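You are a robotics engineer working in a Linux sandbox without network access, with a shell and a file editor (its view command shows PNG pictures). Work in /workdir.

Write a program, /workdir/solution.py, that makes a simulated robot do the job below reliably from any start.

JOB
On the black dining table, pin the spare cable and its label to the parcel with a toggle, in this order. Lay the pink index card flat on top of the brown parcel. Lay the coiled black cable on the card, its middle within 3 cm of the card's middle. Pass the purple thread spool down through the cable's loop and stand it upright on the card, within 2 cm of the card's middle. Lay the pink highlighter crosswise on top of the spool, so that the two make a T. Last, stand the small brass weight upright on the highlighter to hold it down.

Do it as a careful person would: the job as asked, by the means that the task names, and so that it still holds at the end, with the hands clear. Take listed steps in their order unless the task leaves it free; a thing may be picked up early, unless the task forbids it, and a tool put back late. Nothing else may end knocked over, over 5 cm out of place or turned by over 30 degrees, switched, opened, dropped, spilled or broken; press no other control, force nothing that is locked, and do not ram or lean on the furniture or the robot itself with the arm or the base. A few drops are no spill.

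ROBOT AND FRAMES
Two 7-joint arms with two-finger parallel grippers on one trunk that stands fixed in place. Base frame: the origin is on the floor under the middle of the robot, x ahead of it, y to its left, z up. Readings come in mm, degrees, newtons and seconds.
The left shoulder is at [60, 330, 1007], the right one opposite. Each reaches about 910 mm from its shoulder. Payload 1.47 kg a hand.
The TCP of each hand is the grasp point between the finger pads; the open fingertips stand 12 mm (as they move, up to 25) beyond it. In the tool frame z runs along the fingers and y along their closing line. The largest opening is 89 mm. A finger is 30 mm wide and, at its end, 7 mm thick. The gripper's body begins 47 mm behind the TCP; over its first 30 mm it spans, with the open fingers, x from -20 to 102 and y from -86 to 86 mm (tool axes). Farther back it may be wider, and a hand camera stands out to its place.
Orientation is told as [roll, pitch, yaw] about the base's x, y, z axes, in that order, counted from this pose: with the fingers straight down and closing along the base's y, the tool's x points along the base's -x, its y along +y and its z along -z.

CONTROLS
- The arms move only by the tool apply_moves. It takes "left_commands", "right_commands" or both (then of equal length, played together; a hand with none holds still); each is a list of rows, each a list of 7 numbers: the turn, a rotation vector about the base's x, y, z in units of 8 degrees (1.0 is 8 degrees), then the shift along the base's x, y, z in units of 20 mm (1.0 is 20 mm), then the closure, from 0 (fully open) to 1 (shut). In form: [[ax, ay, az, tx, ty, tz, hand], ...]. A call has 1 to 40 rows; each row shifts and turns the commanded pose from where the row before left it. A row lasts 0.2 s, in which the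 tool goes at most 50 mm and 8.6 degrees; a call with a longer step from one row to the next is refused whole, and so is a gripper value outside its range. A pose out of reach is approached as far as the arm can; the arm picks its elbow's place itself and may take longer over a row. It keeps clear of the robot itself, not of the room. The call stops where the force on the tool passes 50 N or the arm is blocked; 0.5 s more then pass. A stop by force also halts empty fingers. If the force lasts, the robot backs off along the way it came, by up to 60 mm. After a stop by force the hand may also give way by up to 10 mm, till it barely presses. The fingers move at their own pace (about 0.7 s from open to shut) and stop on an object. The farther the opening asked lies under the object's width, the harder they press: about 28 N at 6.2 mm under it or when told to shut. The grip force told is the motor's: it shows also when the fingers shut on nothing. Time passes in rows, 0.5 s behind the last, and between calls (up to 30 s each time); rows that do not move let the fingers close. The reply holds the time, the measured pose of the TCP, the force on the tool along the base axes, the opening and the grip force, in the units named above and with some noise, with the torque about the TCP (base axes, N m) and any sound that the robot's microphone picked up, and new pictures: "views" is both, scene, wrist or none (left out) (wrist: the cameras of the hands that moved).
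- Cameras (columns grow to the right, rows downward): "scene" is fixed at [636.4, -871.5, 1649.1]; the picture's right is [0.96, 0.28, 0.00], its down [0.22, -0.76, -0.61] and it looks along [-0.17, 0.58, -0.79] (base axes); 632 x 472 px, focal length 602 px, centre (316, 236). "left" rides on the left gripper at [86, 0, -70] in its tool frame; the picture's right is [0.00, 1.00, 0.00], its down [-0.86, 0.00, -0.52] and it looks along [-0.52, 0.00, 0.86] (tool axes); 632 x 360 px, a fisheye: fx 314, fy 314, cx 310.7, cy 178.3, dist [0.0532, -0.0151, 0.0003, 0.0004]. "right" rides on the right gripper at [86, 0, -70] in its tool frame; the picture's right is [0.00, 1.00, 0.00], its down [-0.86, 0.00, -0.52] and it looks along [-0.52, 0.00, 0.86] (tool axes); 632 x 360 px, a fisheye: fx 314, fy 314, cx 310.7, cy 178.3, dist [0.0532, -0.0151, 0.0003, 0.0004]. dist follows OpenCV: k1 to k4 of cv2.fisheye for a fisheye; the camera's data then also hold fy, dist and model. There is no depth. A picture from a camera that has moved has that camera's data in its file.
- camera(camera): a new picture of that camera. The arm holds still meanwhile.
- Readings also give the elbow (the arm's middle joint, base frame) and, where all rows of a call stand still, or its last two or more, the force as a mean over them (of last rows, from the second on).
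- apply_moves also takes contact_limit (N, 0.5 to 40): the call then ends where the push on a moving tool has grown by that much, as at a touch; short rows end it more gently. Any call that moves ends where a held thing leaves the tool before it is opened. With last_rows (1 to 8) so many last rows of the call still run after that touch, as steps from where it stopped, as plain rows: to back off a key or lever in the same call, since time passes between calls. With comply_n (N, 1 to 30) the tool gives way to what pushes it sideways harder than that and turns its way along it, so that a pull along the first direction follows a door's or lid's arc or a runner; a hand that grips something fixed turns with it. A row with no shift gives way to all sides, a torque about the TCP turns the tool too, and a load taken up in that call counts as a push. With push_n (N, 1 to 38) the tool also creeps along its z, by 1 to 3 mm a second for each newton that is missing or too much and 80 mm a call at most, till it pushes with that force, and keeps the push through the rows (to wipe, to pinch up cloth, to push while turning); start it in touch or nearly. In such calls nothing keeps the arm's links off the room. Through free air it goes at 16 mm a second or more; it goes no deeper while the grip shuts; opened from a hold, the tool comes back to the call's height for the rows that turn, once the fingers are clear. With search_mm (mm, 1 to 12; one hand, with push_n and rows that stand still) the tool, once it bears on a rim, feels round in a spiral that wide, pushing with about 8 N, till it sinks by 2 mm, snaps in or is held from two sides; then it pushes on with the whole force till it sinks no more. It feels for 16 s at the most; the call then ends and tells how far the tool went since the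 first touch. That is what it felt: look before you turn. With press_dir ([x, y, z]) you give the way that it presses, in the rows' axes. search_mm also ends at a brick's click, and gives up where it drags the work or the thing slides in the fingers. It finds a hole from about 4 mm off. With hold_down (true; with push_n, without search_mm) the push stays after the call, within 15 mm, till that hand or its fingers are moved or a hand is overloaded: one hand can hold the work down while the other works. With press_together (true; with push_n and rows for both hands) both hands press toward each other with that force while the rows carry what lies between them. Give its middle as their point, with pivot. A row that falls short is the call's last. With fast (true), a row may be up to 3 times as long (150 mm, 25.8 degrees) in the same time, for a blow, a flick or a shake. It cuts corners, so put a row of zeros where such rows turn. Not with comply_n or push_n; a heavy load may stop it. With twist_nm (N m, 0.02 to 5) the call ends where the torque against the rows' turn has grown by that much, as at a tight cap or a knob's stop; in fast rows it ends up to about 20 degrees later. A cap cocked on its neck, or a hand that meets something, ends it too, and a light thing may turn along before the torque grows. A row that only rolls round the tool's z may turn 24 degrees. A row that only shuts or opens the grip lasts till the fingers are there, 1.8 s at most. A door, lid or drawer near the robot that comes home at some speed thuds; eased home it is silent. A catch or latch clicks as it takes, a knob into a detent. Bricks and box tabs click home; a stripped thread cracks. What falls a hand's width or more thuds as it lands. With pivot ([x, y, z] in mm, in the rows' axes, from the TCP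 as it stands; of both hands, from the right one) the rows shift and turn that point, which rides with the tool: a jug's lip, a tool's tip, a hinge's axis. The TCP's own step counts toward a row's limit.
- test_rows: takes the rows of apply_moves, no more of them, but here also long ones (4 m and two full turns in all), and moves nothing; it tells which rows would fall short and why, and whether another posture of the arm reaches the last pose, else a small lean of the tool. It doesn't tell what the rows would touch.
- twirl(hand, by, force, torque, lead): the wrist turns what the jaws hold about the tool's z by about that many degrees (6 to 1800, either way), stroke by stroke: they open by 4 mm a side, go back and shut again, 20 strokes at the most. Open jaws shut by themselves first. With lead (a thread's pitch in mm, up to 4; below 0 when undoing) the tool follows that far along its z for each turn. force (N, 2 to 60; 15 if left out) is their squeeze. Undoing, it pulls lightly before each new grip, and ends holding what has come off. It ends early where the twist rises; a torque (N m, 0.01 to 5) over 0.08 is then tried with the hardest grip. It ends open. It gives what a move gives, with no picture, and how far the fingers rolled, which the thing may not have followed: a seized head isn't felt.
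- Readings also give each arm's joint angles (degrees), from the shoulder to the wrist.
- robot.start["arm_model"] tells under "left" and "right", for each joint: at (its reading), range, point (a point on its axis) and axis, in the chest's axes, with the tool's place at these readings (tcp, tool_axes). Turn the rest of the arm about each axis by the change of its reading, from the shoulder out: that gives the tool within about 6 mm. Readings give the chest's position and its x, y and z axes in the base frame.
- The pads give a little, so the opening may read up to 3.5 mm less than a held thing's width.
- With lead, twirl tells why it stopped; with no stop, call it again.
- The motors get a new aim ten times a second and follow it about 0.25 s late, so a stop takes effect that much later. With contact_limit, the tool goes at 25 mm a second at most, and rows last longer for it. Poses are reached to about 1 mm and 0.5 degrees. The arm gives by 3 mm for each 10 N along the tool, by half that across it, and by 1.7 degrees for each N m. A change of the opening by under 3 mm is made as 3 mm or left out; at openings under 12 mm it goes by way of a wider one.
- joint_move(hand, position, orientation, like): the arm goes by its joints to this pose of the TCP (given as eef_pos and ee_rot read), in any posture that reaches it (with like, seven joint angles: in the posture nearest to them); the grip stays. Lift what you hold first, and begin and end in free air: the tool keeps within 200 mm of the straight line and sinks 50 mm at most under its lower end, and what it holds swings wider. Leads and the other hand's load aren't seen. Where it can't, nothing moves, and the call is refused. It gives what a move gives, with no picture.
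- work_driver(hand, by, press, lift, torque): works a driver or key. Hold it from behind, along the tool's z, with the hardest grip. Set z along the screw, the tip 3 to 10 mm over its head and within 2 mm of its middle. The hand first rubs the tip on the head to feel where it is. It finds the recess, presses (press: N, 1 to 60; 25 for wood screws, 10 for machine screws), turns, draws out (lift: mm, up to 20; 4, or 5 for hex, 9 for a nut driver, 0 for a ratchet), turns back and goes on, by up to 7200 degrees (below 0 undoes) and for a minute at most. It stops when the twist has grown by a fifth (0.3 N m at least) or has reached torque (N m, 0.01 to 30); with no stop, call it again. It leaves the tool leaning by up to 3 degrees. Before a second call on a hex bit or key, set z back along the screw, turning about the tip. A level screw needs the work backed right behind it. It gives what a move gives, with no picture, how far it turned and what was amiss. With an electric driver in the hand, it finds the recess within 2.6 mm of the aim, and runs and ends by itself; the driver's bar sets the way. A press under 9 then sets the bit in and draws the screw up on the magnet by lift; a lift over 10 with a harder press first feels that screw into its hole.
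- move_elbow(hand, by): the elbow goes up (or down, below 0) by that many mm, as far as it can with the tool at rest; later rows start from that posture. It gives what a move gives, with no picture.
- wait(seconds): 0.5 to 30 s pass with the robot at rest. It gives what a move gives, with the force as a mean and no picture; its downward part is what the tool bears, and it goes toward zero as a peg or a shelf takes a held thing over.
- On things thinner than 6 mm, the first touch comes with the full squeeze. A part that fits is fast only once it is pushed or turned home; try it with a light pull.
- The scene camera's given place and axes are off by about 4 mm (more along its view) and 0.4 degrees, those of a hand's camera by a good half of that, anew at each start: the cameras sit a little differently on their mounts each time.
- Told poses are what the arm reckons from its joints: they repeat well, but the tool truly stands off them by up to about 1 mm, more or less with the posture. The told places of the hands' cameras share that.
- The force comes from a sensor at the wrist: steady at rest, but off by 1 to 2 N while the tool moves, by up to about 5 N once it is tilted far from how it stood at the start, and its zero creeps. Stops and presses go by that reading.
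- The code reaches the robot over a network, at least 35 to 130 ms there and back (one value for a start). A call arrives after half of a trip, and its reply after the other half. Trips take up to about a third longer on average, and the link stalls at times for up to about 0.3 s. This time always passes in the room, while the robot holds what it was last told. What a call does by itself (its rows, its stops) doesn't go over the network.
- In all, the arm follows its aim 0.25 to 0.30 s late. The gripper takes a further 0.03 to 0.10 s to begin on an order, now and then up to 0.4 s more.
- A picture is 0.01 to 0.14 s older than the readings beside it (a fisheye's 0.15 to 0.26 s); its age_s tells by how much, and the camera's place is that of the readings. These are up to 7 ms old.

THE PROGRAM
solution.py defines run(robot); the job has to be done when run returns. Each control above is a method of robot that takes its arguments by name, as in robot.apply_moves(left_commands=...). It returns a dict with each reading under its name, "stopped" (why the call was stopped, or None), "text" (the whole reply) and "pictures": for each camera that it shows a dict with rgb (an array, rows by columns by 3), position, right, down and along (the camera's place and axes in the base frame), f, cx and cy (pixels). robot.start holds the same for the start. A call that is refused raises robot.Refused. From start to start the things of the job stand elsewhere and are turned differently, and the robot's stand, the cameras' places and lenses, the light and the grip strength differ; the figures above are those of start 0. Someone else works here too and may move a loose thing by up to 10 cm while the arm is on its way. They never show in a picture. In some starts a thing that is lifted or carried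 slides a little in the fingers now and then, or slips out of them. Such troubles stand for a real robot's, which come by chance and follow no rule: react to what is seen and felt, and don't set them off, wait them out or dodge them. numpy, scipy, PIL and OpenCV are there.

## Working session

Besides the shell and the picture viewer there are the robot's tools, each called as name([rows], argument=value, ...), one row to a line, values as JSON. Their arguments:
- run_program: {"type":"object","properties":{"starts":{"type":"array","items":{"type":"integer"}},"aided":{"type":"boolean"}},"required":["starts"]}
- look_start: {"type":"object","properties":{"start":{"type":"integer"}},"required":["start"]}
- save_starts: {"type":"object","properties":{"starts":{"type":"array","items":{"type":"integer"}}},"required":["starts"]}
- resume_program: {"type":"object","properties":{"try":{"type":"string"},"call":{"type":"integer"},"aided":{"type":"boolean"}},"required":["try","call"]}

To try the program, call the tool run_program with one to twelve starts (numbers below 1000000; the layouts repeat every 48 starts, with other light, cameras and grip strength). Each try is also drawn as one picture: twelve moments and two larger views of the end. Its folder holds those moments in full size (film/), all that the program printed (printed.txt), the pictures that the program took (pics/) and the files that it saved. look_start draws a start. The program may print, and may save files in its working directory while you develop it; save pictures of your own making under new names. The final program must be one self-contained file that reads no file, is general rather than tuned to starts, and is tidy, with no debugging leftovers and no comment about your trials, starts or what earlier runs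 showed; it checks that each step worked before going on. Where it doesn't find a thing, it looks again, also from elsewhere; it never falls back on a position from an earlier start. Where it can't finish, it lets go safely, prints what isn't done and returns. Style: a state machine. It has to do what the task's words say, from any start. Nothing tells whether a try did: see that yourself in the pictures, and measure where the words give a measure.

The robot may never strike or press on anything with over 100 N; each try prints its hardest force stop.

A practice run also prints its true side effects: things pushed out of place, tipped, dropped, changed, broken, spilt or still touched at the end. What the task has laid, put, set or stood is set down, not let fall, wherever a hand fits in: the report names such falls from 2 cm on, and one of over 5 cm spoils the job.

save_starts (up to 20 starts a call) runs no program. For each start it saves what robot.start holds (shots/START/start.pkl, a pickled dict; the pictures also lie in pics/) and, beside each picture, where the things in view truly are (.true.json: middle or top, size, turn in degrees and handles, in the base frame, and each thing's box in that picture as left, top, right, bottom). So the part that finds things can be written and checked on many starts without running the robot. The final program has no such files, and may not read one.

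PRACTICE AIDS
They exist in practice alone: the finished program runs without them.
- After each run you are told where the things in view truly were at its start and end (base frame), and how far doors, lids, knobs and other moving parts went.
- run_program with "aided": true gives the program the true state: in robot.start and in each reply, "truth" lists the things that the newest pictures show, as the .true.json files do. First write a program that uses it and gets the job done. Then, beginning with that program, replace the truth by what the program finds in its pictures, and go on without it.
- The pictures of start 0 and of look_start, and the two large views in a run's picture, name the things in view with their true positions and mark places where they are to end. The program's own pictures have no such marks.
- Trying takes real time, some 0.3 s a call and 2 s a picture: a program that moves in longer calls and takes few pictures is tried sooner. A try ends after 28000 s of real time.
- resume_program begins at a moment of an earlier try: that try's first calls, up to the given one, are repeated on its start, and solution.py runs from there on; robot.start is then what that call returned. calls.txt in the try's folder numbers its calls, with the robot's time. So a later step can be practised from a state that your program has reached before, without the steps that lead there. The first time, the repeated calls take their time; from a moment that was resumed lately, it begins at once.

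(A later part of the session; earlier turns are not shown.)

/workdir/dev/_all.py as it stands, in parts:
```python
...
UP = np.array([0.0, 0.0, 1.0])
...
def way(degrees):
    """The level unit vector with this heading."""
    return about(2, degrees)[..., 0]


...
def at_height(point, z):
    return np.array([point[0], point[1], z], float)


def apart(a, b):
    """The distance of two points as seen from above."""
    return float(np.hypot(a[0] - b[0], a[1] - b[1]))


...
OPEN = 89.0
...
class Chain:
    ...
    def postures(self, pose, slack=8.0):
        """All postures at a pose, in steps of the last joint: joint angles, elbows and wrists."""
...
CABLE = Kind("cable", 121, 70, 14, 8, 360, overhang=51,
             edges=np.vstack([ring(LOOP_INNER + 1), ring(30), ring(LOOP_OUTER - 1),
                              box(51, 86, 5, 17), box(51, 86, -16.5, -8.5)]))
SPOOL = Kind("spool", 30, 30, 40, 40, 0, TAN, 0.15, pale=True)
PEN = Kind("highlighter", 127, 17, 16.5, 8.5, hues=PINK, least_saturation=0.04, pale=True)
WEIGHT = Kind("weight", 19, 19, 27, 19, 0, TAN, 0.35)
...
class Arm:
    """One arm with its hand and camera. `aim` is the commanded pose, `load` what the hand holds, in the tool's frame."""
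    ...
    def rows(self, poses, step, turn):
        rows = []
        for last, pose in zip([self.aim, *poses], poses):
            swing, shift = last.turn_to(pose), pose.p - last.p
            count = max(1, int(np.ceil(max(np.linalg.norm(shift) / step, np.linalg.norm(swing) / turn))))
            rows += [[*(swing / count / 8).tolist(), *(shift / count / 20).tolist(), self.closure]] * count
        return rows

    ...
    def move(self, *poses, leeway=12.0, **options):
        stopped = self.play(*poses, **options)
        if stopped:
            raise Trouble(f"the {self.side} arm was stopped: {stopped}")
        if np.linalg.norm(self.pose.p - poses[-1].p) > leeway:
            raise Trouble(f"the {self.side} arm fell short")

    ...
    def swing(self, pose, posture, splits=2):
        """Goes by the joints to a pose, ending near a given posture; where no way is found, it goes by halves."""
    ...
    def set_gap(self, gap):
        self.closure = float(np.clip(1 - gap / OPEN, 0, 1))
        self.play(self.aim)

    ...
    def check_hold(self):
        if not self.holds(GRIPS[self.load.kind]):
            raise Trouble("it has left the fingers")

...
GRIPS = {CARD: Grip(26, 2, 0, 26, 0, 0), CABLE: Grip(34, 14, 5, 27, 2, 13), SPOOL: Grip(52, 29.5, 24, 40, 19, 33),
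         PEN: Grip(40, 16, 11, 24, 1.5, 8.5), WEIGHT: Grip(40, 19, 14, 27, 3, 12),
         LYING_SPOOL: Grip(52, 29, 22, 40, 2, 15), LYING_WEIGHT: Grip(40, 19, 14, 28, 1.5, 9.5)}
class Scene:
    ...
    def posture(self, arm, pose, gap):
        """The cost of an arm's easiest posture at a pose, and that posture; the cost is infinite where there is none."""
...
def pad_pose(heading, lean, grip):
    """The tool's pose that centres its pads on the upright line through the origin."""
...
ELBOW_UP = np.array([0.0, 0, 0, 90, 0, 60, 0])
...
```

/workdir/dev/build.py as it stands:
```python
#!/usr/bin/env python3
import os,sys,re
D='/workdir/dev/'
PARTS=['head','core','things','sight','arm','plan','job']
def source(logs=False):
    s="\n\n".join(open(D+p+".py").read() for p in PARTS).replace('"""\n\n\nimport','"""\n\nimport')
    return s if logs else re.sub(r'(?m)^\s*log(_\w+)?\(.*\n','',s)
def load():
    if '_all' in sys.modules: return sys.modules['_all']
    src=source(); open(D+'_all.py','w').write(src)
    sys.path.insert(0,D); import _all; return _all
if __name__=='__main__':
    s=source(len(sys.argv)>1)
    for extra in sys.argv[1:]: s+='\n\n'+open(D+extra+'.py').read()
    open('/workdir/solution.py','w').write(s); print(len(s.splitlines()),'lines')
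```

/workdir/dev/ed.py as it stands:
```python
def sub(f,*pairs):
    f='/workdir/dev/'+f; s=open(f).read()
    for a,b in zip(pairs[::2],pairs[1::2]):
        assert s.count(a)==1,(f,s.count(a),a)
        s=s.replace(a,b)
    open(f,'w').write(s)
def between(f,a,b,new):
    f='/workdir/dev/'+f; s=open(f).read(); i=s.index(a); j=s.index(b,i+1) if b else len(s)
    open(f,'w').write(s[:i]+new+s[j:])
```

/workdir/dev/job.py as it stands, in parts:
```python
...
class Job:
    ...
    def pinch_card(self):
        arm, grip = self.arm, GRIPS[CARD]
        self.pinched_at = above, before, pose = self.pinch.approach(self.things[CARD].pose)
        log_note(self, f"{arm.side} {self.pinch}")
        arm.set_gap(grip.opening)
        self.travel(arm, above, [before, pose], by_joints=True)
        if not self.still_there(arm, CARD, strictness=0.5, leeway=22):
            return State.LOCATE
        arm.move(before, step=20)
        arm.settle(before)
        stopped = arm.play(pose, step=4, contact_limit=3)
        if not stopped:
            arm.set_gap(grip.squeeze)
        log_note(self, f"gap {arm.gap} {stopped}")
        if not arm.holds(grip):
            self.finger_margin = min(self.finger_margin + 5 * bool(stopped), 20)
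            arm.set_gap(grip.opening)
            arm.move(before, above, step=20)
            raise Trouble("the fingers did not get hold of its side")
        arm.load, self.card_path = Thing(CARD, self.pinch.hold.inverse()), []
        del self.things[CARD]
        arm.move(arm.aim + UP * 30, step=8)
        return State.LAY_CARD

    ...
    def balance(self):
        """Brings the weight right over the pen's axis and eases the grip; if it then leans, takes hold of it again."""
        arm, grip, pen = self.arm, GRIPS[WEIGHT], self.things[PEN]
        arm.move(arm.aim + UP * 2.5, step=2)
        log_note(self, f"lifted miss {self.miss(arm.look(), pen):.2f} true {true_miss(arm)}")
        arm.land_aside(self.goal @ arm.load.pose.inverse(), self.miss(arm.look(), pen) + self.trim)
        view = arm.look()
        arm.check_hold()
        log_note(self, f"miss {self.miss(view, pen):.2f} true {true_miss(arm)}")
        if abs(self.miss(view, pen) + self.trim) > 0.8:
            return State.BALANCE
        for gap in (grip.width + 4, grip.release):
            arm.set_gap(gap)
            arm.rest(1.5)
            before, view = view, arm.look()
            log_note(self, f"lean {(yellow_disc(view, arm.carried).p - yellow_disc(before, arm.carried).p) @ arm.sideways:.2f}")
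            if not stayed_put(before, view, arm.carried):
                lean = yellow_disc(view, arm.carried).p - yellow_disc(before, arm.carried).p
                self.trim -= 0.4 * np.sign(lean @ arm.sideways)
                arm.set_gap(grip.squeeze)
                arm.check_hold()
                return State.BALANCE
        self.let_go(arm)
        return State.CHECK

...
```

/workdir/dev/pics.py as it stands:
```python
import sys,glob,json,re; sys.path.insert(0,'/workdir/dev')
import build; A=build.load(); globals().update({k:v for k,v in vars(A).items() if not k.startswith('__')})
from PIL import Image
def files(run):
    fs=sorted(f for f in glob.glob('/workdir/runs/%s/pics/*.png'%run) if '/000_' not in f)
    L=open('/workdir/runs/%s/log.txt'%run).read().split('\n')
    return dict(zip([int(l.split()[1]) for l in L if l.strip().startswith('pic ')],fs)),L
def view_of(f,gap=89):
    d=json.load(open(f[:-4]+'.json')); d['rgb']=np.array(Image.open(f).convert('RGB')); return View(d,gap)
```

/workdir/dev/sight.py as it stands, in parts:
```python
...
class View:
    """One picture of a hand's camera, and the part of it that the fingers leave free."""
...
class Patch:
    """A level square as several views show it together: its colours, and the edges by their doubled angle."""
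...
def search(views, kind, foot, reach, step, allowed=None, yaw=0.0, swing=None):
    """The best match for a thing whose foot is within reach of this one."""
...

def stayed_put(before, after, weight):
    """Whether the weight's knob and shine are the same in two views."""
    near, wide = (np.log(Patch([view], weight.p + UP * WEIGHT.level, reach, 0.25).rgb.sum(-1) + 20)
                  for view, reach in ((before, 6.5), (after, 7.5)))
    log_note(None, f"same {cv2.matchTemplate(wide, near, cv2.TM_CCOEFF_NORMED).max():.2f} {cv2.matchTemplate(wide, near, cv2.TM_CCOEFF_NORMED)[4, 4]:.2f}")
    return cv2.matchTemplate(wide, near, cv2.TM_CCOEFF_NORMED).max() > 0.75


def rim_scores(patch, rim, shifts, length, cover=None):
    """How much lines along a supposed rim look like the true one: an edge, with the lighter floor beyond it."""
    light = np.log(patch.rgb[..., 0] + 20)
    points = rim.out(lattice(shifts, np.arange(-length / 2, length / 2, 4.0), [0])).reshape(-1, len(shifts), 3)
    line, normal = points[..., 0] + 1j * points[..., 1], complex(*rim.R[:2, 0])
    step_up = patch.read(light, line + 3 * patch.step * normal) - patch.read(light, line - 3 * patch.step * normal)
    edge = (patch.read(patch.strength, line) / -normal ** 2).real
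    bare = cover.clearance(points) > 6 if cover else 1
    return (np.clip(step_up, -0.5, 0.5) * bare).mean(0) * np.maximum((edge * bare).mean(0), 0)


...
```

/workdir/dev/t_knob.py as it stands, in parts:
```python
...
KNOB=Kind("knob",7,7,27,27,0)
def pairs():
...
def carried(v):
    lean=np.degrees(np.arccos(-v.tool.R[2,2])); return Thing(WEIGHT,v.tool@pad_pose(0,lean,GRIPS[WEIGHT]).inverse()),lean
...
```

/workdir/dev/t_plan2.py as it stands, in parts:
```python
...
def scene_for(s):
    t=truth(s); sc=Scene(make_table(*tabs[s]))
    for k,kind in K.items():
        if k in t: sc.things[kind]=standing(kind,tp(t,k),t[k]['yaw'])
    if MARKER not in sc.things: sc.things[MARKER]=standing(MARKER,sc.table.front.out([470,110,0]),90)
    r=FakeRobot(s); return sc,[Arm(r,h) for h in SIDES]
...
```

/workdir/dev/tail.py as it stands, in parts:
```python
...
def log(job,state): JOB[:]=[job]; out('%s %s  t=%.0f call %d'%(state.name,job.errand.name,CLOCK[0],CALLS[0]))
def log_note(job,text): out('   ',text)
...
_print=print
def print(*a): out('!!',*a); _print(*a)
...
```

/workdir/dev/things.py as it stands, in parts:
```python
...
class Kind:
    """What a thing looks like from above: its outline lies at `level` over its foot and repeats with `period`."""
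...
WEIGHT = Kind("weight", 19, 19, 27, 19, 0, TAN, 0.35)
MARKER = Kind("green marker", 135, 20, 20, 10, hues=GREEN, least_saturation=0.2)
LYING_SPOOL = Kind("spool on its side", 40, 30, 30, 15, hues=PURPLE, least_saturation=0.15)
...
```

```bash
cd /workdir/dev; cat > /tmp/e.py <<'E'
import sys; sys.path.insert(0,'/workdir/dev')
from ed import *
between('sight.py','def stayed_put(','def rim_scores(','''def knob_motion(before, after, weight):
    """How the weight's knob has moved from one view to the next, or None if it has stayed put."""
    knob = search([before], KNOB, weight.p, 5, 0.25)
    near, wide = (np.log(Patch([view], knob.p + UP * KNOB.level, reach, 0.25).rgb.sum(-1) + 20)
                  for view, reach in ((before, 5), (after, 12)))
    scores = cv2.matchTemplate(wide, near, cv2.TM_CCOEFF_NORMED)
    shift = np.subtract(np.unravel_index(scores.argmax(), scores.shape), len(scores) // 2) * 0.25
    log_note(None, f"same {scores.max():.2f} {shift}")
    if scores.max() > 0.7 and np.hypot(*shift) < 1.8:
        return None
    return search([after], KNOB, knob.p, 8, 0.25).p - knob.p


''')
sub('things.py','MARKER = Kind(','KNOB = Kind("knob of the weight", 7, 7, 27, 27, 0)\nMARKER = Kind(')
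between('job.py','            log_note(self, f"lean {(yellow_disc','                arm.set_gap(grip.squeeze)\n                arm.check_hold()','''            lean = knob_motion(before, view, arm.carried)
            if lean is not None:
                log_note(self, f"lean {lean @ arm.sideways:.2f}")
                self.trim -= 0.4 * np.sign(lean @ arm.sideways)
''')
E
python3 /tmp/e.py; cat > t_knob2.py <<'E'
from t_knob import *
st=[]
for run,a,b,tilt,same,n in pairs():
    va,vb=view_of(a,19),view_of(b,23); w,lean=carried(va); side=va.tool.R[:,1]
    m=knob_motion(va,vb,w)
    if (m is not None) or tilt>2: print(run,n,tilt,None if m is None else round(m@side,1))
E
python3 t_knob2.py; sed -n '/def balance/,/def check/p' job.py
```

```text
034_start25 221 4 2.4
034_start29 228 4 2.6
034_start29 246 4 2.6
034_start32 228 4 2.0
034_start35 292 0 0.0
036_start4 220 0 0.2
036_start4 224 0 0.1
036_start4 247 0 0.1
036_start4 251 0 0.2
037_start100 214 0 0.7
037_start100 218 0 0.1
037_start100 234 0 0.8
037_start100 238 0 0.1
037_start100 254 0 0.6
037_start100 258 0 0.1
037_start100 274 12 -2.1
037_start100 303 10 -3.6
037_start100 321 1 -0.6
037_start100 325 1 0.4
037_start100 345 1 1.0
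037_start100 349 1 1.0
037_start100 365 1 0.9
037_start100 369 1 1.0
037_start100 395 13 -3.3
037_start100 413 13 -3.6
037_start100 431 1 0.6
037_start100 435 1 0.2
037_start100 457 14 -3.3
    def balance(self):
        """Brings the weight right over the pen's axis and eases the grip; if it then leans, takes hold of it again."""
        arm, grip, pen = self.arm, GRIPS[WEIGHT], self.things[PEN]
        arm.move(arm.aim + UP * 2.5, step=2)
        log_note(self, f"lifted miss {self.miss(arm.look(), pen):.2f} true {true_miss(arm)}")
        arm.land_aside(self.goal @ arm.load.pose.inverse(), self.miss(arm.look(), pen) + self.trim)
        view = arm.look()
        arm.check_hold()
        log_note(self, f"miss {self.miss(view, pen):.2f} true {true_miss(arm)}")
        if abs(self.miss(view, pen) + self.trim) > 0.8:
            return State.BALANCE
        for gap in (grip.width + 4, grip.release):
            arm.set_gap(gap)
            arm.rest(1.5)
            before, view = view, arm.look()
            lean = knob_motion(before, view, arm.carried)
            if lean is not None:
                log_note(self, f"lean {lean @ arm.sideways:.2f}")
                self.trim -= 0.4 * np.sign(lean @ arm.sideways)
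                arm.set_gap(grip.squeeze)
                arm.check_hold()
                return State.BALANCE
        self.let_go(arm)
        return State.CHECK

    def check(self):
```

```bash
cd /workdir/dev; python3 - <<'E'
from ed import *
sub('sight.py','''    knob = search([before], KNOB''','''    before, after = (View(view.data, OPEN) for view in (before, after))  # nothing between the fingers is masked
    knob = search([before], KNOB''')
E
python3 t_knob2.py; cd ..; grep -h "camera error" runs/03[4567]*/log.txt | awk '{print $3}' | sort -n | tr '\n' ' '; echo; grep -h "^    miss" runs/03[567]*/log.txt | grep -v "true $" | awk '{printf "%s/%s ", $2, $4}'; python3 dev/build.py tail
```

```text
034_start25 221 4 2.6
034_start29 228 4 2.6
034_start29 246 4 2.6
034_start32 228 4 2.0
037_start100 274 12 -2.6
037_start100 303 10 -3.6
037_start100 395 13 -3.8
037_start100 413 13 -4.4
037_start100 457 14 -3.6
-3.70 -3.68 -3.43 -3.23 -2.93 -2.75 -2.53 -2.50 -2.25 -2.20 -2.00 -2.00 -1.93 -1.83 -1.67 -1.45 -1.23 -1.18 -0.80 -0.78 -0.77 -0.77 -0.75 -0.65 -0.30 -0.20 -0.00 0.07 0.17 0.20 0.35 0.47 0.70 0.73 0.95 0.98 1.15 1.55 1.77 1.78 1.85 2.10 2.27 2.30 2.30 3.05 
0.17/0.4 0.52/0.3 0.95/0.8 0.85/0.8 -0.20/0.1 -0.78/0.1 0.20/-0.2 1.65/0.8 -0.80/-1.5 -0.35/-0.1 -0.30/-0.5 -0.10/-0.9 -1.68/-1.6 0.70/0.3 0.20/-0.6 -0.28/-0.4 -0.25/-0.1 0.13/-0.6 0.22/0.1 -0.15/-0.0 -0.18/0.1 0.27/-0.2 -0.10/0.0 0.02/1.0 0.20/0.3 -0.25/0.3 -0.48/-0.6 0.17/-0.1 0.32/-0.1 0.97/0.1 1.20/0.9 1.47/0.7 -0.03/-0.3 1.00/0.7 1.02/0.7 1.47/1.8 1.35/1.8 0.65/0.9 1.25/0.9 0.02/-0.3 0.02/0.7 -0.12/0.2 -0.70/-0.9 -0.08/-0.1 0.02/0.2 -0.05/-0.4 0.60/1.5 0.60/0.3 -0.12/-0.3 0.07/0.2 1825 lines
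```

run_program(starts=[100,110,111,112,113,114,115,116,117,118,119,120], aided=true)

```text
start 100: the program ran to its end; ended at 321 s after 232 calls; force stops 0; side effects: none; picture: runs/038_start100/film.png
truly, at the start (base frame, mm): index card middle [636.0, -309.0, 741.0], turned -28.0 degrees; small parcel middle [906.0, -169.0, 757.0], turned 65.0 degrees; coiled cable middle [690.0, -115.0, 747.0], turned -90.0 degrees; thread spool middle [587.0, -89.0, 760.0], turned -50.0 degrees; highlighter middle [627.0, 199.0, 748.0], turned 1.0 degrees; brass weight middle [611.0, -154.0, 753.0], turned -122.0 degrees
truly, at the end (base frame, mm): index card middle [908.0, -162.0, 776.0], turned -28.0 degrees; small parcel middle [906.0, -169.0, 757.0], turned 65.0 degrees; coiled cable middle [911.0, -179.0, 784.0], turned -80.0 degrees; thread spool middle [908.0, -160.0, 797.0], turned -69.0 degrees; highlighter middle [908.0, -160.0, 825.0], turned 11.0 degrees; brass weight middle [909.0, -159.0, 846.0], turned -126.0 degrees
truly, parts that move: reading lamp switch slides from 0 (shut) to 4 (open) mm: -0 at the start, -0 to -0 on the way, -0 at the end; reading lamp head turns from -50 (shut) to 0 (open) degrees: 0 at the start, 0 to 0 on the way, 0 at the end
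All five things are in place.

start 110: the program ran to its end; ended at 319 s after 231 calls; force stops 0; side effects: none; picture: runs/038_start110/film.png
truly, at the start (base frame, mm): index card middle [575.0, -191.0, 741.0], turned -135.0 degrees; small parcel middle [864.0, -102.0, 757.0], turned -166.0 degrees; coiled cable middle [503.0, 90.0, 747.0], turned -90.0 degrees; thread spool middle [805.0, 38.0, 760.0], turned -172.0 degrees; highlighter middle [633.0, 273.0, 748.0], turned -169.0 degrees; brass weight middle [701.0, -14.0, 753.0], turned 103.0 degrees
truly, at the end (base frame, mm): index card middle [867.0, -104.0, 776.0], turned -168.0 degrees; small parcel middle [864.0, -102.0, 757.0], turned -166.0 degrees; coiled cable middle [857.0, -115.0, 784.0], turned -128.0 degrees; thread spool middle [870.0, -100.0, 797.0], turned 174.0 degrees; highlighter middle [868.0, -102.0, 825.0], turned -164.0 degrees; brass weight middle [869.0, -102.0, 846.0], turned 89.0 degrees
truly, parts that move: reading lamp switch slides from 0 (shut) to 4 (open) mm: -0 at the start, -0 to -0 on the way, -0 at the end; reading lamp head turns from -50 (shut) to 0 (open) degrees: 0 at the start, 0 to 0 on the way, 0 at the end
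All five things are in place.

start 111: the program ran to its end; ended at 338 s after 255 calls; force stops 0; side effects: none; picture: runs/038_start111/film.png
truly, at the start (base frame, mm): index card middle [375.0, 8.0, 741.0], turned 169.0 degrees; small parcel middle [624.0, -27.0, 757.0], turned 84.0 degrees; coiled cable middle [653.0, 381.0, 747.0], turned -90.0 degrees; thread spool middle [414.0, -215.0, 760.0], turned 68.0 degrees; highlighter middle [265.0, 262.0, 748.0], turned -101.0 degrees; brass weight middle [735.0, -74.0, 753.0], turned 5.0 degrees; marker pen middle [701.0, 190.0, 749.0], turned -90.0 degrees
truly, at the end (base frame, mm): index card middle [620.0, -30.0, 776.0], turned 91.0 degrees; small parcel middle [624.0, -27.0, 757.0], turned 84.0 degrees; coiled cable middle [609.0, -39.0, 784.0], turned -140.0 degrees; thread spool middle [624.0, -27.0, 797.0], turned 81.0 degrees; highlighter middle [625.0, -26.0, 825.0], turned -152.0 degrees; brass weight middle [625.0, -25.0, 846.0], turned 4.0 degrees
truly, parts that move: reading lamp head turns from -50 (shut) to 0 (open) degrees: 0 at the start, 0 to 0 on the way, 0 at the end; reading lamp switch slides from 0 (shut) to 4 (open) mm: -0 at the start, -0 to -0 on the way, -0 at the end
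All five things are in place.

start 112: the program ran to its end; ended at 367 s after 250 calls; force stops 0; side effects: none; picture: runs/038_start112/film.png
truly, at the start (base frame, mm): index card middle [634.0, -266.0, 741.0], turned 178.0 degrees; small parcel middle [679.0, 40.0, 757.0], turned -112.0 degrees; coiled cable middle [766.0, 259.0, 747.0], turned -90.0 degrees; thread spool middle [640.0, -175.0, 760.0], turned 164.0 degrees; highlighter middle [510.0, 262.0, 748.0], turned 29.0 degrees; brass weight middle [681.0, -386.0, 753.0], turned 112.0 degrees
truly, at the end (base frame, mm): index card middle [683.0, 46.0, 776.0], turned -112.0 degrees; small parcel middle [679.0, 40.0, 757.0], turned -112.0 degrees; coiled cable middle [674.0, 33.0, 784.0], turned -115.0 degrees; thread spool middle [683.0, 52.0, 797.0], turned 179.0 degrees; highlighter middle [685.0, 54.0, 825.0], turned 32.0 degrees; brass weight middle [684.0, 54.0, 846.0], turned 143.0 degrees
truly, parts that move: reading lamp switch slides from 0 (shut) to 4 (open) mm: -0 at the start, -0 to -0 on the way, -0 at the end
All five things are in place.

start 113: the program ran to its end; ended at 455 s after 359 calls; force stops 0; side effects: none; picture: runs/038_start113/film.png
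truly, at the start (base frame, mm): index card middle [544.0, -278.0, 741.0], turned 111.0 degrees; small parcel middle [464.0, -51.0, 757.0], turned -90.0 degrees; coiled cable middle [603.0, 181.0, 747.0], turned -90.0 degrees; thread spool middle [566.0, -22.0, 760.0], turned 153.0 degrees; highlighter middle [742.0, -7.0, 748.0], turned 83.0 degrees; brass weight middle [764.0, -148.0, 753.0], turned 111.0 degrees
truly, at the end (base frame, mm): index card middle [463.0, -61.0, 776.0], turned 92.0 degrees; small parcel middle [464.0, -51.0, 757.0], turned -90.0 degrees; coiled cable middle [461.0, -72.0, 784.0], turned -122.0 degrees; thread spool middle [475.0, -59.0, 797.0], turned -176.0 degrees; highlighter middle [473.0, -61.0, 825.0], turned 33.0 degrees; brass weight middle [476.0, -60.0, 846.0], turned 137.0 degrees
truly, parts that move: reading lamp head turns from -50 (shut) to 0 (open) degrees: 0 at the start, 0 to 0 on the way, 0 at the end; reading lamp switch slides from 0 (shut) to 4 (open) mm: -0 at the start, -0 to -0 on the way, -0 at the end
spool: the right arm was stopped: stopped in row 4 (right hand): the held thing left the tool; the commanded pose is now the measured one
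weight: the right arm was stopped: stopped in row 5 (right hand): the held thing left the tool; the commanded pose is now the measured one
All five things are in place.

start 114: the program ran to its end; ended at 750 s after 647 calls; force stops 0; side effects: none; picture: runs/038_start114/film.png
truly, at the start (base frame, mm): index card middle [530.0, -361.0, 741.0], turned -82.0 degrees; small parcel middle [788.0, -46.0, 757.0], turned 3.0 degrees; coiled cable middle [671.0, 274.0, 747.0], turned -90.0 degrees; thread spool middle [784.0, 64.0, 760.0], turned -20.0 degrees; highlighter middle [597.0, 162.0, 748.0], turned 175.0 degrees; brass weight middle [887.0, -219.0, 753.0], turned 168.0 degrees
truly, at the end (base frame, mm): index card middle [778.0, -55.0, 776.0], turned -177.0 degrees; small parcel middle [788.0, -46.0, 757.0], turned 3.0 degrees; coiled cable middle [500.0, 162.0, 747.0], turned -94.0 degrees; thread spool middle [509.0, -95.0, 760.0], turned -21.0 degrees; highlighter middle [504.0, 13.0, 749.0], turned 144.0 degrees; brass weight middle [939.0, -186.0, 753.0], turned 167.0 degrees
truly, parts that move: reading lamp switch slides from 0 (shut) to 4 (open) mm: -0 at the start, -0 to -0 on the way, -0 at the end; reading lamp head turns from -50 (shut) to 0 (open) degrees: 0 at the start, 0 to 0 on the way, 0 at the end
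weight: neither hand can take it where it lies
weight: neither hand can take it where it lies
weight: neither hand can take it where it lies
weight: neither hand can take it where it lies
weight: neither hand can take it where it lies
weight: neither hand can take it where it lies
weight: neither hand can take it where it lies
weight: neither hand can take it where it lies
weight: neither hand can take it where it lies
weight: neither hand can take it where it lies
weight: neither hand can take it where it lies
weight: neither hand can take it where it lies
weight: neither hand can take it where it lies
Not in place: cable, spool, highlighter, weight

start 115: the program ran to its end; ended at 365 s after 256 calls; force stops 0; side effects: none; picture: runs/038_start115/film.png
truly, at the start (base frame, mm): index card middle [585.0, -297.0, 741.0], turned 133.0 degrees; small parcel middle [808.0, -53.0, 757.0], turned 15.0 degrees; coiled cable middle [641.0, 175.0, 747.0], turned -90.0 degrees; thread spool middle [558.0, 53.0, 760.0], turned -31.0 degrees; highlighter middle [495.0, -128.0, 748.0], turned 157.0 degrees; brass weight middle [705.0, -388.0, 753.0], turned 22.0 degrees
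truly, at the end (base frame, mm): index card middle [811.0, -55.0, 776.0], turned -164.0 degrees; small parcel middle [808.0, -53.0, 757.0], turned 15.0 degrees; coiled cable middle [803.0, -69.0, 784.0], turned -115.0 degrees; thread spool middle [811.0, -54.0, 797.0], turned -41.0 degrees; highlighter middle [813.0, -55.0, 825.0], turned -160.0 degrees; brass weight middle [813.0, -55.0, 846.0], turned 44.0 degrees
truly, parts that move: reading lamp switch slides from 0 (shut) to 4 (open) mm: -0 at the start, -0 to -0 on the way, -0 at the end; reading lamp head turns from -50 (shut) to 0 (open) degrees: 0 at the start, 0 to 0 on the way, 0 at the end
All five things are in place.

start 116: the program ran to its end; ended at 411 s after 283 calls; force stops 0; side effects: none; picture: runs/038_start116/film.png
truly, at the start (base frame, mm): index card middle [600.0, 24.0, 741.0], turned -176.0 degrees; small parcel middle [793.0, 62.0, 757.0], turned 113.0 degrees; coiled cable middle [737.0, 286.0, 747.0], turned -90.0 degrees; thread spool middle [722.0, -180.0, 760.0], turned -81.0 degrees; highlighter middle [660.0, 181.0, 748.0], turned 97.0 degrees; brass weight middle [606.0, -209.0, 753.0], turned 3.0 degrees
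truly, at the end (base frame, mm): index card middle [789.0, 64.0, 776.0], turned 104.0 degrees; small parcel middle [793.0, 62.0, 757.0], turned 113.0 degrees; coiled cable middle [782.0, 49.0, 784.0], turned -110.0 degrees; thread spool middle [785.0, 69.0, 797.0], turned -68.0 degrees; highlighter middle [786.0, 68.0, 825.0], turned 160.0 degrees; brass weight middle [785.0, 69.0, 846.0], turned 28.0 degrees
truly, parts that move: reading lamp switch slides from 0 (shut) to 4 (open) mm: -0 at the start, -0 to -0 on the way, -0 at the end
highlighter: the left arm was stopped: stopped in row 1 (left hand): the held thing left the tool; the commanded pose is now the measured one
All five things are in place.

start 117: the program ran to its end; ended at 415 s after 297 calls; force stops 1, the hardest at 50 N; side effects: none; picture: runs/038_start117/film.png
truly, at the start (base frame, mm): index card middle [580.0, -316.0, 741.0], turned -17.0 degrees; small parcel middle [685.0, -31.0, 757.0], turned 163.0 degrees; coiled cable middle [666.0, 107.0, 747.0], turned -90.0 degrees; thread spool middle [504.0, 125.0, 760.0], turned -96.0 degrees; highlighter middle [439.0, 181.0, 748.0], turned 83.0 degrees; brass weight middle [743.0, -169.0, 753.0], turned -127.0 degrees
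truly, at the end (base frame, mm): index card middle [681.0, -26.0, 776.0], turned -25.0 degrees; small parcel middle [685.0, -31.0, 757.0], turned 163.0 degrees; coiled cable middle [677.0, -39.0, 784.0], turned -105.0 degrees; thread spool middle [683.0, -23.0, 797.0], turned -98.0 degrees; highlighter middle [685.0, -24.0, 825.0], turned 27.0 degrees; brass weight middle [686.0, -24.0, 846.0], turned -116.0 degrees
truly, parts that move: reading lamp switch slides from 0 (shut) to 4 (open) mm: -0 at the start, -0 to -0 on the way, -0 at the end
index card: the slide was stopped: stopped in row 6 (right hand): the force on the tool passed its limit at 50 N (the readings are from after the stop); the commanded pose is now the measured one
cable: the left arm was stopped: stopped in row 1 (left hand): the held thing left the tool; the commanded pose is now the measured one
All five things are in place.

start 118: the program ran to its end; ended at 345 s after 250 calls; force stops 0; side effects: none; picture: runs/038_start118/film.png
truly, at the start (base frame, mm): index card middle [498.0, -242.0, 741.0], turned 176.0 degrees; small parcel middle [817.0, 65.0, 757.0], turned -178.0 degrees; coiled cable middle [806.0, 318.0, 747.0], turned -90.0 degrees; thread spool middle [570.0, -46.0, 760.0], turned 52.0 degrees; highlighter middle [658.0, -98.0, 748.0], turned 61.0 degrees; brass weight middle [783.0, -176.0, 753.0], turned 55.0 degrees
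truly, at the end (base frame, mm): index card middle [818.0, 69.0, 776.0], turned -149.0 degrees; small parcel middle [817.0, 65.0, 757.0], turned -178.0 degrees; coiled cable middle [814.0, 54.0, 784.0], turned -109.0 degrees; thread spool middle [822.0, 71.0, 797.0], turned 63.0 degrees; highlighter middle [818.0, 70.0, 825.0], turned 42.0 degrees; brass weight middle [821.0, 73.0, 846.0], turned 82.0 degrees
truly, parts that move: reading lamp head turns from -50 (shut) to 0 (open) degrees: 0 at the start, 0 to 0 on the way, 0 at the end; reading lamp switch slides from 0 (shut) to 4 (open) mm: -0 at the start, -0 to -0 on the way, -0 at the end
All five things are in place.

start 119: the program ran to its end; ended at 428 s after 306 calls; force stops 0; side effects: none; picture: runs/038_start119/film.png
truly, at the start (base frame, mm): index card middle [661.0, -176.0, 741.0], turned -113.0 degrees; small parcel middle [791.0, 144.0, 757.0], turned 105.0 degrees; coiled cable middle [639.0, 172.0, 747.0], turned -90.0 degrees; thread spool middle [796.0, 36.0, 760.0], turned -51.0 degrees; highlighter middle [519.0, -61.0, 748.0], turned 102.0 degrees; brass weight middle [585.0, -241.0, 753.0], turned 88.0 degrees
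truly, at the end (base frame, mm): index card middle [796.0, 146.0, 776.0], turned -165.0 degrees; small parcel middle [791.0, 144.0, 757.0], turned 105.0 degrees; coiled cable middle [795.0, 133.0, 784.0], turned -90.0 degrees; thread spool middle [798.0, 152.0, 797.0], turned -24.0 degrees; highlighter middle [800.0, 151.0, 825.0], turned 167.0 degrees; brass weight middle [798.0, 152.0, 846.0], turned 119.0 degrees
truly, parts that move: reading lamp switch slides from 0 (shut) to 4 (open) mm: -0 at the start, -0 to -0 on the way, -0 at the end; reading lamp head turns from -50 (shut) to 0 (open) degrees: 0 at the start, 0 to 0 on the way, 0 at the end
spool: the fingers did not shut on it
All five things are in place.

start 120: the program ran to its end; ended at 455 s after 325 calls; force stops 0; side effects: none; picture: runs/038_start120/film.png
truly, at the start (base frame, mm): index card middle [804.0, -172.0, 741.0], turned 10.0 degrees; small parcel middle [768.0, 17.0, 757.0], turned 96.0 degrees; coiled cable middle [426.0, 281.0, 747.0], turned -90.0 degrees; thread spool middle [433.0, 33.0, 760.0], turned -14.0 degrees; highlighter middle [548.0, -148.0, 748.0], turned -1.0 degrees; brass weight middle [720.0, -225.0, 753.0], turned 81.0 degrees; marker pen middle [851.0, 90.0, 749.0], turned -90.0 degrees
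truly, at the end (base frame, mm): index card middle [771.0, 18.0, 776.0], turned 6.0 degrees; small parcel middle [768.0, 17.0, 757.0], turned 96.0 degrees; coiled cable middle [767.0, 4.0, 784.0], turned -113.0 degrees; thread spool middle [778.0, 20.0, 797.0], turned -34.0 degrees; highlighter middle [781.0, 19.0, 825.0], turned 26.0 degrees; brass weight middle [780.0, 19.0, 846.0], turned 91.0 degrees
truly, parts that move: reading lamp switch slides from 0 (shut) to 4 (open) mm: -0 at the start, -0 to -0 on the way, -0 at the end; reading lamp head turns from -50 (shut) to 0 (open) degrees: 0 at the start, 0 to 0 on the way, 0 at the end
index card: the right arm was stopped: stopped in row 2 (right hand): the held thing left the tool; the commanded pose is now the measured one
All five things are in place.
```

```bash
cd /workdir; grep -v "pic \|swing to" runs/038_start114/log.txt | cut -c1-170 | sed -n '1,8p'; echo ...; grep -v "pic \|swing to" runs/038_start114/log.txt | cut -c1-170 | sed -n '/CHECK highlighter/,$p' | head -40; echo; grep -B14 -A14 "did not shut" runs/038_start119/log.txt | cut -c1-170;  echo; grep -B8 -A24 "^!! index" runs/038_start120/log.txt | cut -c1-170; echo;  grep -B8 -A8 "^!! index" runs/038_start117/log.txt | cut -c1-170
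```

```text
SURVEY index card  t=0 call 0
    survey parce 0.68/3 card 0.83/3 marke 0.77/? highl 0.80/4 cable 0.55/3 spool 0.81/3 weigh 0.33/3
    seen parcel r70 m0.94 [790. -47. 740.] 3 err [ 2.3 -1. ] 0.0
    seen spool r14 m0.86 [787.  64. 740.] 0 err [2.8 0.3] 0.0
LOCATE index card  t=50 call 28
    seen index card r73 m0.91 [ 532. -362.  740.] -82 err [ 1.7 -1.1] -0.3
    rim 0 -0.5 7.36
    rim 1 1.0 3.84
...
CHECK highlighter  t=239 call 171
    follow 0.45 [0. 1. 0.]
    seen highlighter r25 m0.68 [804. -44. 817.] -27 err [ 3.1 -0.8] -0.2
    seen index card r3 m0.66 [798. -48. 775.] -176 err [ 3.2 -1.8] 0.5
    seen cable r3 m0.41 [802. -41. 777.] -116 err [ 2.6 -0.3] -1.2
    seen spool r3 m0.22 [804. -41. 777.] -12 err [ 2.5 -0.4] 0.0
    seen spool r20 m0.36 [813. -31. 777.] -12 err [12.4  9.6] 0.0
    done 4 card-parcel 7 cable 13 spool 8 highl 7
LOCATE highlighter  t=242 call 176
    seen weight r12 m0.76 [ 888. -221.  740.] 0 err [ 1.5 -1.5] 0.0
GRASP weight  t=253 call 182
      T brass weight [939.0, -186.0, 753.0] yaw 167.0 tilt 0 [740.0, 767.0]
    seen weight r12 m0.19 [ 892. -223.  740.] 0 
LOCATE weight  t=259 call 188
    seen weight r12 m0.08 [ 883. -225.  740.] 0 
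    seen weight on its side r130 m0.34 [ 926. -187.  740.] 6 
    seen weight r12 m0.06 [ 883. -225.  740.] 0 
    seen weight on its side r130 m0.36 [ 927. -187.  740.] 9 
    seen weight r12 m0.59 [ 941. -187.  740.] 0 err [ 1.6 -1.1] 0.0
    stance 0.61 0.31
GRASP weight  t=340 call 263
TUG weight  t=340 call 263
LOCATE weight  t=340 call 263
    seen highlighter r12 m0.62 [803. -44. 817.] -27 err [ 2.3 -0.8] -0.5
    seen parcel r14 m0.31 [790. -47. 740.] 3 err [ 2.1 -0.9] 0.0
GRASP highlighter  t=345 call 267
    seen highlighter r12 m0.61 [803. -43. 817.] -27 err [ 1.8 -0.4] -0.1
    gap 15.6 err [ 0.2 -0.4  0.4] lean 42 heading -27 left to [506.  10. 740.]
SET_DOWN highlighter  t=365 call 279
    held off [-2.5  0.4  0.1] tilt 1
    over 0.10000556555928597 err [-0.38  0.24  0.1 ]
CHECK highlighter  t=381 call 289
    follow 0.72 [0. 1. 0.]
    seen spool r25 m0.91 [804. -41. 777.] -12 err [ 2.6 -0.4] 0.0
    seen index card r3 m0.73 [798. -47. 775.] -177 err [ 2.9 -1.4] 0.3
    seen cable r3 m0.57 [799. -41. 777.] -114 err [-0.8 -0.1] 1.0
    done 3 card-parcel 7 cable 13 spool 8
LOCATE highlighter  t=385 call 294
    seen weight r12 m0.60 [ 941. -187.  740.] 0 err [ 1.6 -0.6] 0.0
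    stance 0.57 0.30

      pic 28 left
    seen parcel r70 m0.94 [794. 142. 740.] -75 err [ 3.  -2.4] -0.2
    seen green marker r14 m0.09 [905. 140. 740.] -90 
    seen spool r14 m0.93 [799.  34. 740.] 0 err [ 2.5 -2.2] 0.0
LOCATE index card  t=50 call 28
      pic 32 left
    seen spool r12 m0.94 [799.  34. 740.] 0 err [ 2.8 -2.3] 0.0
    seen parcel r14 m0.79 [795. 141. 740.] -75 err [ 3.5 -3.4] -0.2
    seen green marker r14 m0.84 [905. 137. 740.] -90 
GRASP spool  t=54 call 32
      pic 37 left
    seen spool r12 m0.86 [798.  33. 740.] 0 err [ 1.8 -2.6] 0.0
      T thread spool [825.0, -8.0, 760.0] yaw -57.0 tilt 0 [740.0, 780.0]
    gap 24.1 err [-0.1  0.1 -0.4] lean 31 heading -45 left to [508.  63. 740.]
!! spool: the fingers did not shut on it
RECOVER spool  t=65 call 40
CHECK spool  t=70 call 43
    done 0 card-parcel 345
LOCATE spool  t=70 call 43
      pic 48 left
    seen spool r12 m0.01 [798.  25. 740.] 0 
    seen spool r130 m0.90 [828. -11. 740.] 0 err [ 2.7 -2.5] 0.0
GRASP spool  t=75 call 48
      pic 55 right
    seen spool r12 m0.94 [827.  -6. 740.] 0 err [1.8 1.7] 0.0
      T thread spool [824.0, -6.0, 760.0] yaw -57.0 tilt 0 [740.0, 780.0]
    gap 30.0 err [-0.3  1.   0.5] lean 42 heading 30 right to [508.  63. 740.]
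SET_DOWN spool  t=97 call 60
      pic 65 right

      swing to [-59.4, 45.3, 14.4, 88.0, 65.8, 101.7, 137.3]
      pic 88 right
    seen index card r73 m0.76 [ 612. -432.  740.] 66 err [1.  1.4] -0.0
      T index card [611.0, -433.0, 745.0] yaw 66.0 tilt 4 [739.0, 750.0]
    gap 2.1 None
LAY_CARD index card  t=149 call 92
      T index card [627.0, -382.0, 741.0] yaw 69.0 tilt 0 [740.0, 742.0]
      stop: stopped in row 2 (right hand): the held thing left the tool; the commanded pose is now the measured one
!! index card: the right arm was stopped: stopped in row 2 (right hand): the held thing left the tool; the commanded pose is now the measured one
RECOVER index card  t=150 call 95
CHECK index card  t=155 call 98
      swing to [-10.0, -10.5, -0.8, 140.2, 0.0, 25.1, -0.2]
      pic 104 right
    seen index card r73 m0.93 [ 627. -384.  740.] 69 err [-0.2 -1.6] 0.0
    done 0 card-parcel 423
LOCATE index card  t=162 call 104
      pic 108 right
    seen index card r73 m0.95 [ 627. -383.  740.] 69 err [-0.1 -1.4] -0.1
    rim 1 -0.5 6.26
SLIDE_CARD index card  t=166 call 108
      pic 115 right
    seen index card r73 m0.66 [ 627. -383.  740.] 69 err [ 0.  -1.3] -0.3
    slide from [ 627. -383.  740.] 69 to [ 599. -438.  740.] 69 over -0.2 lean 8 h -8 right
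      T index card [602.0, -433.0, 741.0] yaw 69.0 tilt 0 [740.0, 742.0]
LOCATE index card  t=182 call 119
      pic 124 right
    seen index card r73 m0.90 [ 601. -435.  740.] 69 err [-0.9 -1.8] -0.3
    rim 1 0.5 0.56
PINCH_CARD index card  t=187 call 124
    right Pinch(side=0, offset=-9.0, roll=-90, skew=0)
      swing to [-53.8, 46.9, 6.9, 83.7, 67.6, 107.7, 137.4]
      pic 131 right
    seen index card r73 m0.77 [ 603. -432.  740.] 69 err [0.7 1.1] 0.0

      pic 49 left
    seen index card r73 m0.84 [ 426. -319.  740.] -18 err [ 0.8 -2.6] -0.8
    rim 0 2.5 3.72
SLIDE_CARD index card  t=86 call 49
      pic 59 right
    seen index card r73 m0.49 [ 427. -318.  740.] -17 err [ 2.4 -1.6] -0.2
    slide from [ 426. -319.  740.] -18 to [ 417. -319.  740.] -18 over -0.3 lean 8 h 2 right
      stop: stopped in row 6 (right hand): the force on the tool passed its limit at 50 N (the readings are from after the stop); the commanded pose is now the measured o
!! index card: the slide was stopped: stopped in row 6 (right hand): the force on the tool passed its limit at 50 N (the readings are from after the stop); the commanded 
RECOVER index card  t=111 call 63
CHECK index card  t=114 call 65
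    done 0 card-parcel 386
LOCATE index card  t=114 call 65
      pic 70 right
    seen index card r73 m0.88 [ 427. -316.  740.] -18 err [2.2 0.1] -0.6
    rim 0 -2.0 6.17
SLIDE_CARD index card  t=119 call 70
```

```bash
cd /workdir/dev; cat > /tmp/r.py <<'E'
import sys; sys.path.insert(0,'/workdir/dev')
from t_plan2 import *
sc,arms=scene_for(114%48); arm=arms[1]; print(arm.chain.length,arm.chain.hand,arm.chain.shoulder)
for kind in (WEIGHT,SPOOL,PEN,CABLE):
  row=[]
  for lean in (31,42,52,55,60,65,70,74,78):
    best=0
    for r in np.arange(780,980,2.0):
        pose=pad_pose(9,lean,GRIPS[kind])+(at_height(arm.chain.shoulder,740)+way(9)*r)
        if np.isfinite(sc.posture(arm,pose,GRIPS[kind].opening)[0]): best=r
    row.append((lean,best))
  print(kind.name,row)
print(apart([939,-186],arm.chain.shoulder))
import json
far=[]
for s in range(48):
    for t in json.load(open('/workdir/shots/%d/pics/000_scene.true.json'%s))['things']:
        if t['name'] in('index card','small parcel','coiled cable','thread spool','highlighter','brass weight'): far.append((round(min(apart(t['centre'],a.chain.shoulder) for a in arms)),s,t['name']))
print(sorted(far)[::-1][:30])
E
python3 /tmp/r.py; cd ..; grep -hE "^      T " runs/03[4-8]*/log.txt >/dev/null; python3 - <<'E'
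import glob,re
import numpy as np
# moves by someone: T lines while in GRASP/LOCATE/SLIDE/PINCH, far from the last seen place
for d in sorted(glob.glob('/workdir/runs/03[4-8]*')+glob.glob('/workdir/runs/026*')):
    last={}; st=None
    for l in open(d+'/log.txt'):
        if re.match(r'[A-Z_]+ ',l): st=l.split()[0]
        m=re.match(r'\s+seen (\S+).* m(\S+) \[(.*?)\] \S+ err',l)
        if m and float(m[2])>0.5: last[m[1]]=np.array(m[3].split(),float)
        m=re.match(r'\s+T (.*) (\[.*\]) yaw',l)
        if m and st in('GRASP','LOCATE','PINCH_CARD','LAY_CARD','CHECK'):
            k={'index card':'index','small parcel':'parcel','coiled cable':'cable','thread spool':'spool','highlighter':'highlighter','brass weight':'weight'}[m[1]]
            p=np.array(eval(m[2]))
            if k in last and p[2]<770 and last[k][2]<750 and np.hypot(*(p-last[k])[:2])>30 and st!='CHECK': print(d[-12:],st,k,last[k][:2],p[:2],round(np.hypot(*(p-last[k])[:2]))); last.pop(k)
E
```

```text
648.8095661651132 [-7.59091884e+01  1.92458130e-02  2.46810949e+02] [  60.  -329.9 1007. ]
weight [(31, np.float64(834.0)), (42, np.float64(860.0)), (52, np.float64(874.0)), (55, np.float64(876.0)), (60, np.float64(876.0)), (65, np.float64(870.0)), (70, np.float64(860.0)), (74, np.float64(854.0)), (78, 0)]
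spool [(31, np.float64(838.0)), (42, np.float64(862.0)), (52, np.float64(876.0)), (55, np.float64(876.0)), (60, np.float64(876.0)), (65, np.float64(872.0)), (70, np.float64(862.0)), (74, np.float64(852.0)), (78, np.float64(842.0))]
highlighter [(31, np.float64(832.0)), (42, np.float64(860.0)), (52, np.float64(874.0)), (55, np.float64(876.0)), (60, np.float64(876.0)), (65, np.float64(870.0)), (70, np.float64(862.0)), (74, np.float64(858.0)), (78, 0)]
cable [(31, np.float64(836.0)), (42, np.float64(860.0)), (52, np.float64(872.0)), (55, np.float64(874.0)), (60, np.float64(874.0)), (65, np.float64(868.0)), (70, np.float64(858.0)), (74, np.float64(850.0)), (78, 0)]
890.7009655322038
[(861, 4, 'small parcel'), (854, 41, 'brass weight'), (847, 13, 'brass weight'), (844, 40, 'brass weight'), (843, 47, 'brass weight'), (836, 14, 'small parcel'), (834, 18, 'brass weight'), (831, 34, 'coiled cable'), (826, 1, 'coiled cable'), (825, 45, 'brass weight'), (823, 10, 'coiled cable'), (821, 34, 'small parcel'), (818, 11, 'brass weight'), (815, 34, 'brass weight'), (813, 9, 'brass weight'), (812, 27, 'small parcel'), (811, 12, 'small parcel'), (811, 5, 'brass weight'), (806, 8, 'small parcel'), (805, 47, 'small parcel'), (802, 22, 'small parcel'), (801, 33, 'brass weight'), (801, 28, 'small parcel'), (800, 14, 'thread spool'), (799, 36, 'brass weight'), (798, 31, 'brass weight'), (798, 30, 'coiled cable'), (798, 19, 'small parcel'), (794, 2, 'brass weight'), (793, 23, 'thread spool')]
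/026_start18 GRASP spool [783.  62.] [713.  67.] 70
/034_start29 GRASP cable [829. 336.] [888. 362.] 64
/034_start33 GRASP spool [468.  47.] [594. -23.] 144
/034_start35 GRASP spool [593. 195.] [658. 222.] 70
s/035_start2 GRASP spool [423. 108.] [488.  32.] 100
/035_start41 GRASP highlighter [506.  60.] [567.  26.] 70
/035_start43 GRASP highlighter [425. 280.] [417. 219.] 62
/035_start44 GRASP cable [777. -26.] [ 784. -100.] 74
/036_start13 GRASP cable [571. 250.] [603. 198.] 61
/036_start47 GRASP spool [ 791. -228.] [ 805. -133.] 96
037_start109 GRASP highlighter [ 530. -168.] [ 519. -231.] 64
/037_start28 GRASP weight [780.  18.] [778.  73.] 55
038_start113 GRASP spool [569. -22.] [575. -65.] 43
038_start114 GRASP weight [ 888. -221.] [ 939. -186.] 62
038_start119 GRASP spool [798.  33.] [825.  -8.] 49
038_start120 LAY_CARD index [ 612. -432.] [ 627. -382.] 52
```

```bash
cd /workdir/dev; cat > x4.py <<'E'
def run(robot):
    arm=Arm(robot,'right'); base=at_height(arm.chain.shoulder,740)
    p0=pad_pose(9,55,GRIPS[WEIGHT])+(base+way(9)*840+UP*60)
    arm.swing(p0+UP*100,ELBOW_UP); arm.move(p0)
    for r in range(868,900,3):
        pose=pad_pose(9,55,GRIPS[WEIGHT])+(base+way(9)*r)
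        t=robot.test_rows(right_commands=arm.rows([pose+UP*38,pose],200,30))['text']
        _print(r,[len(arm.chain.postures(pose,s)[0]) for s in (8,4,2,0)],t[:170].replace('\n',' '))
E
cd ..; python3 dev/build.py tail x4; sed -n 260,266p runs/038_start114/calls.txt | cut -c1-100
```

```text
1835 lines
260 337.5 s test_rows
261 339.3 s apply_moves
262 340.4 s wait
263 340.5 s camera
264 341.6 s test_rows
265 343.6 s apply_moves
266 344.7 s wait
```

resume_program(try="runs/038_start114", call=28, aided=true)

```text
start 114: the program ran to its end; ended at 54 s after 13 calls; force stops 0; side effects: none; picture: runs/039_start114/film.png
truly, at the start (base frame, mm): index card middle [530.0, -361.0, 741.0], turned -82.0 degrees; small parcel middle [788.0, -46.0, 757.0], turned 3.0 degrees; coiled cable middle [671.0, 274.0, 747.0], turned -90.0 degrees; thread spool middle [784.0, 64.0, 760.0], turned -20.0 degrees; highlighter middle [597.0, 162.0, 748.0], turned 175.0 degrees; brass weight middle [887.0, -219.0, 753.0], turned 168.0 degrees
truly, at the end (base frame, mm): index card middle [530.0, -361.0, 741.0], turned -82.0 degrees; small parcel middle [788.0, -46.0, 757.0], turned 3.0 degrees; coiled cable middle [671.0, 274.0, 747.0], turned -90.0 degrees; thread spool middle [784.0, 64.0, 760.0], turned -20.0 degrees; highlighter middle [597.0, 162.0, 748.0], turned 175.0 degrees; brass weight middle [887.0, -219.0, 753.0], turned 168.0 degrees; reading lamp switch middle [1096.0, -284.0, 782.0], slid to -0.0 (shut 0.0, open 4.0); orange reading lamp middle [1150.0, -280.0, 957.0], turned -142.0 degrees; marker pen middle [901.0, 90.0, 749.0], turned -90.0 degrees
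truly, parts that move: reading lamp switch slides from 0 (shut) to 4 (open) mm: -0 at the start, -0 to -0 on the way, -0 at the end
868 [23, 31, 31, 31] every row is in reach
871 [15, 27, 27, 27] every row is in reach
874 [9, 19, 23, 23] every row is in reach
877 [0, 11, 17, 21] every row is in reach
880 [0, 3, 9, 15] every row is in reach
883 [0, 0, 0, 7] every row is in reach
886 [0, 0, 0, 0] every row is in reach
889 [0, 0, 0, 0] right hand would fall short: row 2 (row 2: the arm is stretched; short by 18.0 mm and 0.0 degrees; no clear posture reaches the last pose from here)
892 [0, 0, 0, 0] right hand would fall short: row 2 (row 2: the arm is stretched; short by 29.0 mm and 0.0 degrees; no clear posture reaches the last pose from here)
895 [0, 0, 0, 0] right hand would fall short: row 1, 2 (row 1: the arm is stretched; short by 4.0 mm and 0.0 degrees; no clear posture reaches the last pose from here)
898 [0, 0, 0, 0] right hand would fall short: row 1, 2 (row 1: the arm is stretched; short by 7.0 mm and 0.0 degrees; no clear posture reaches the last pose from here)
```

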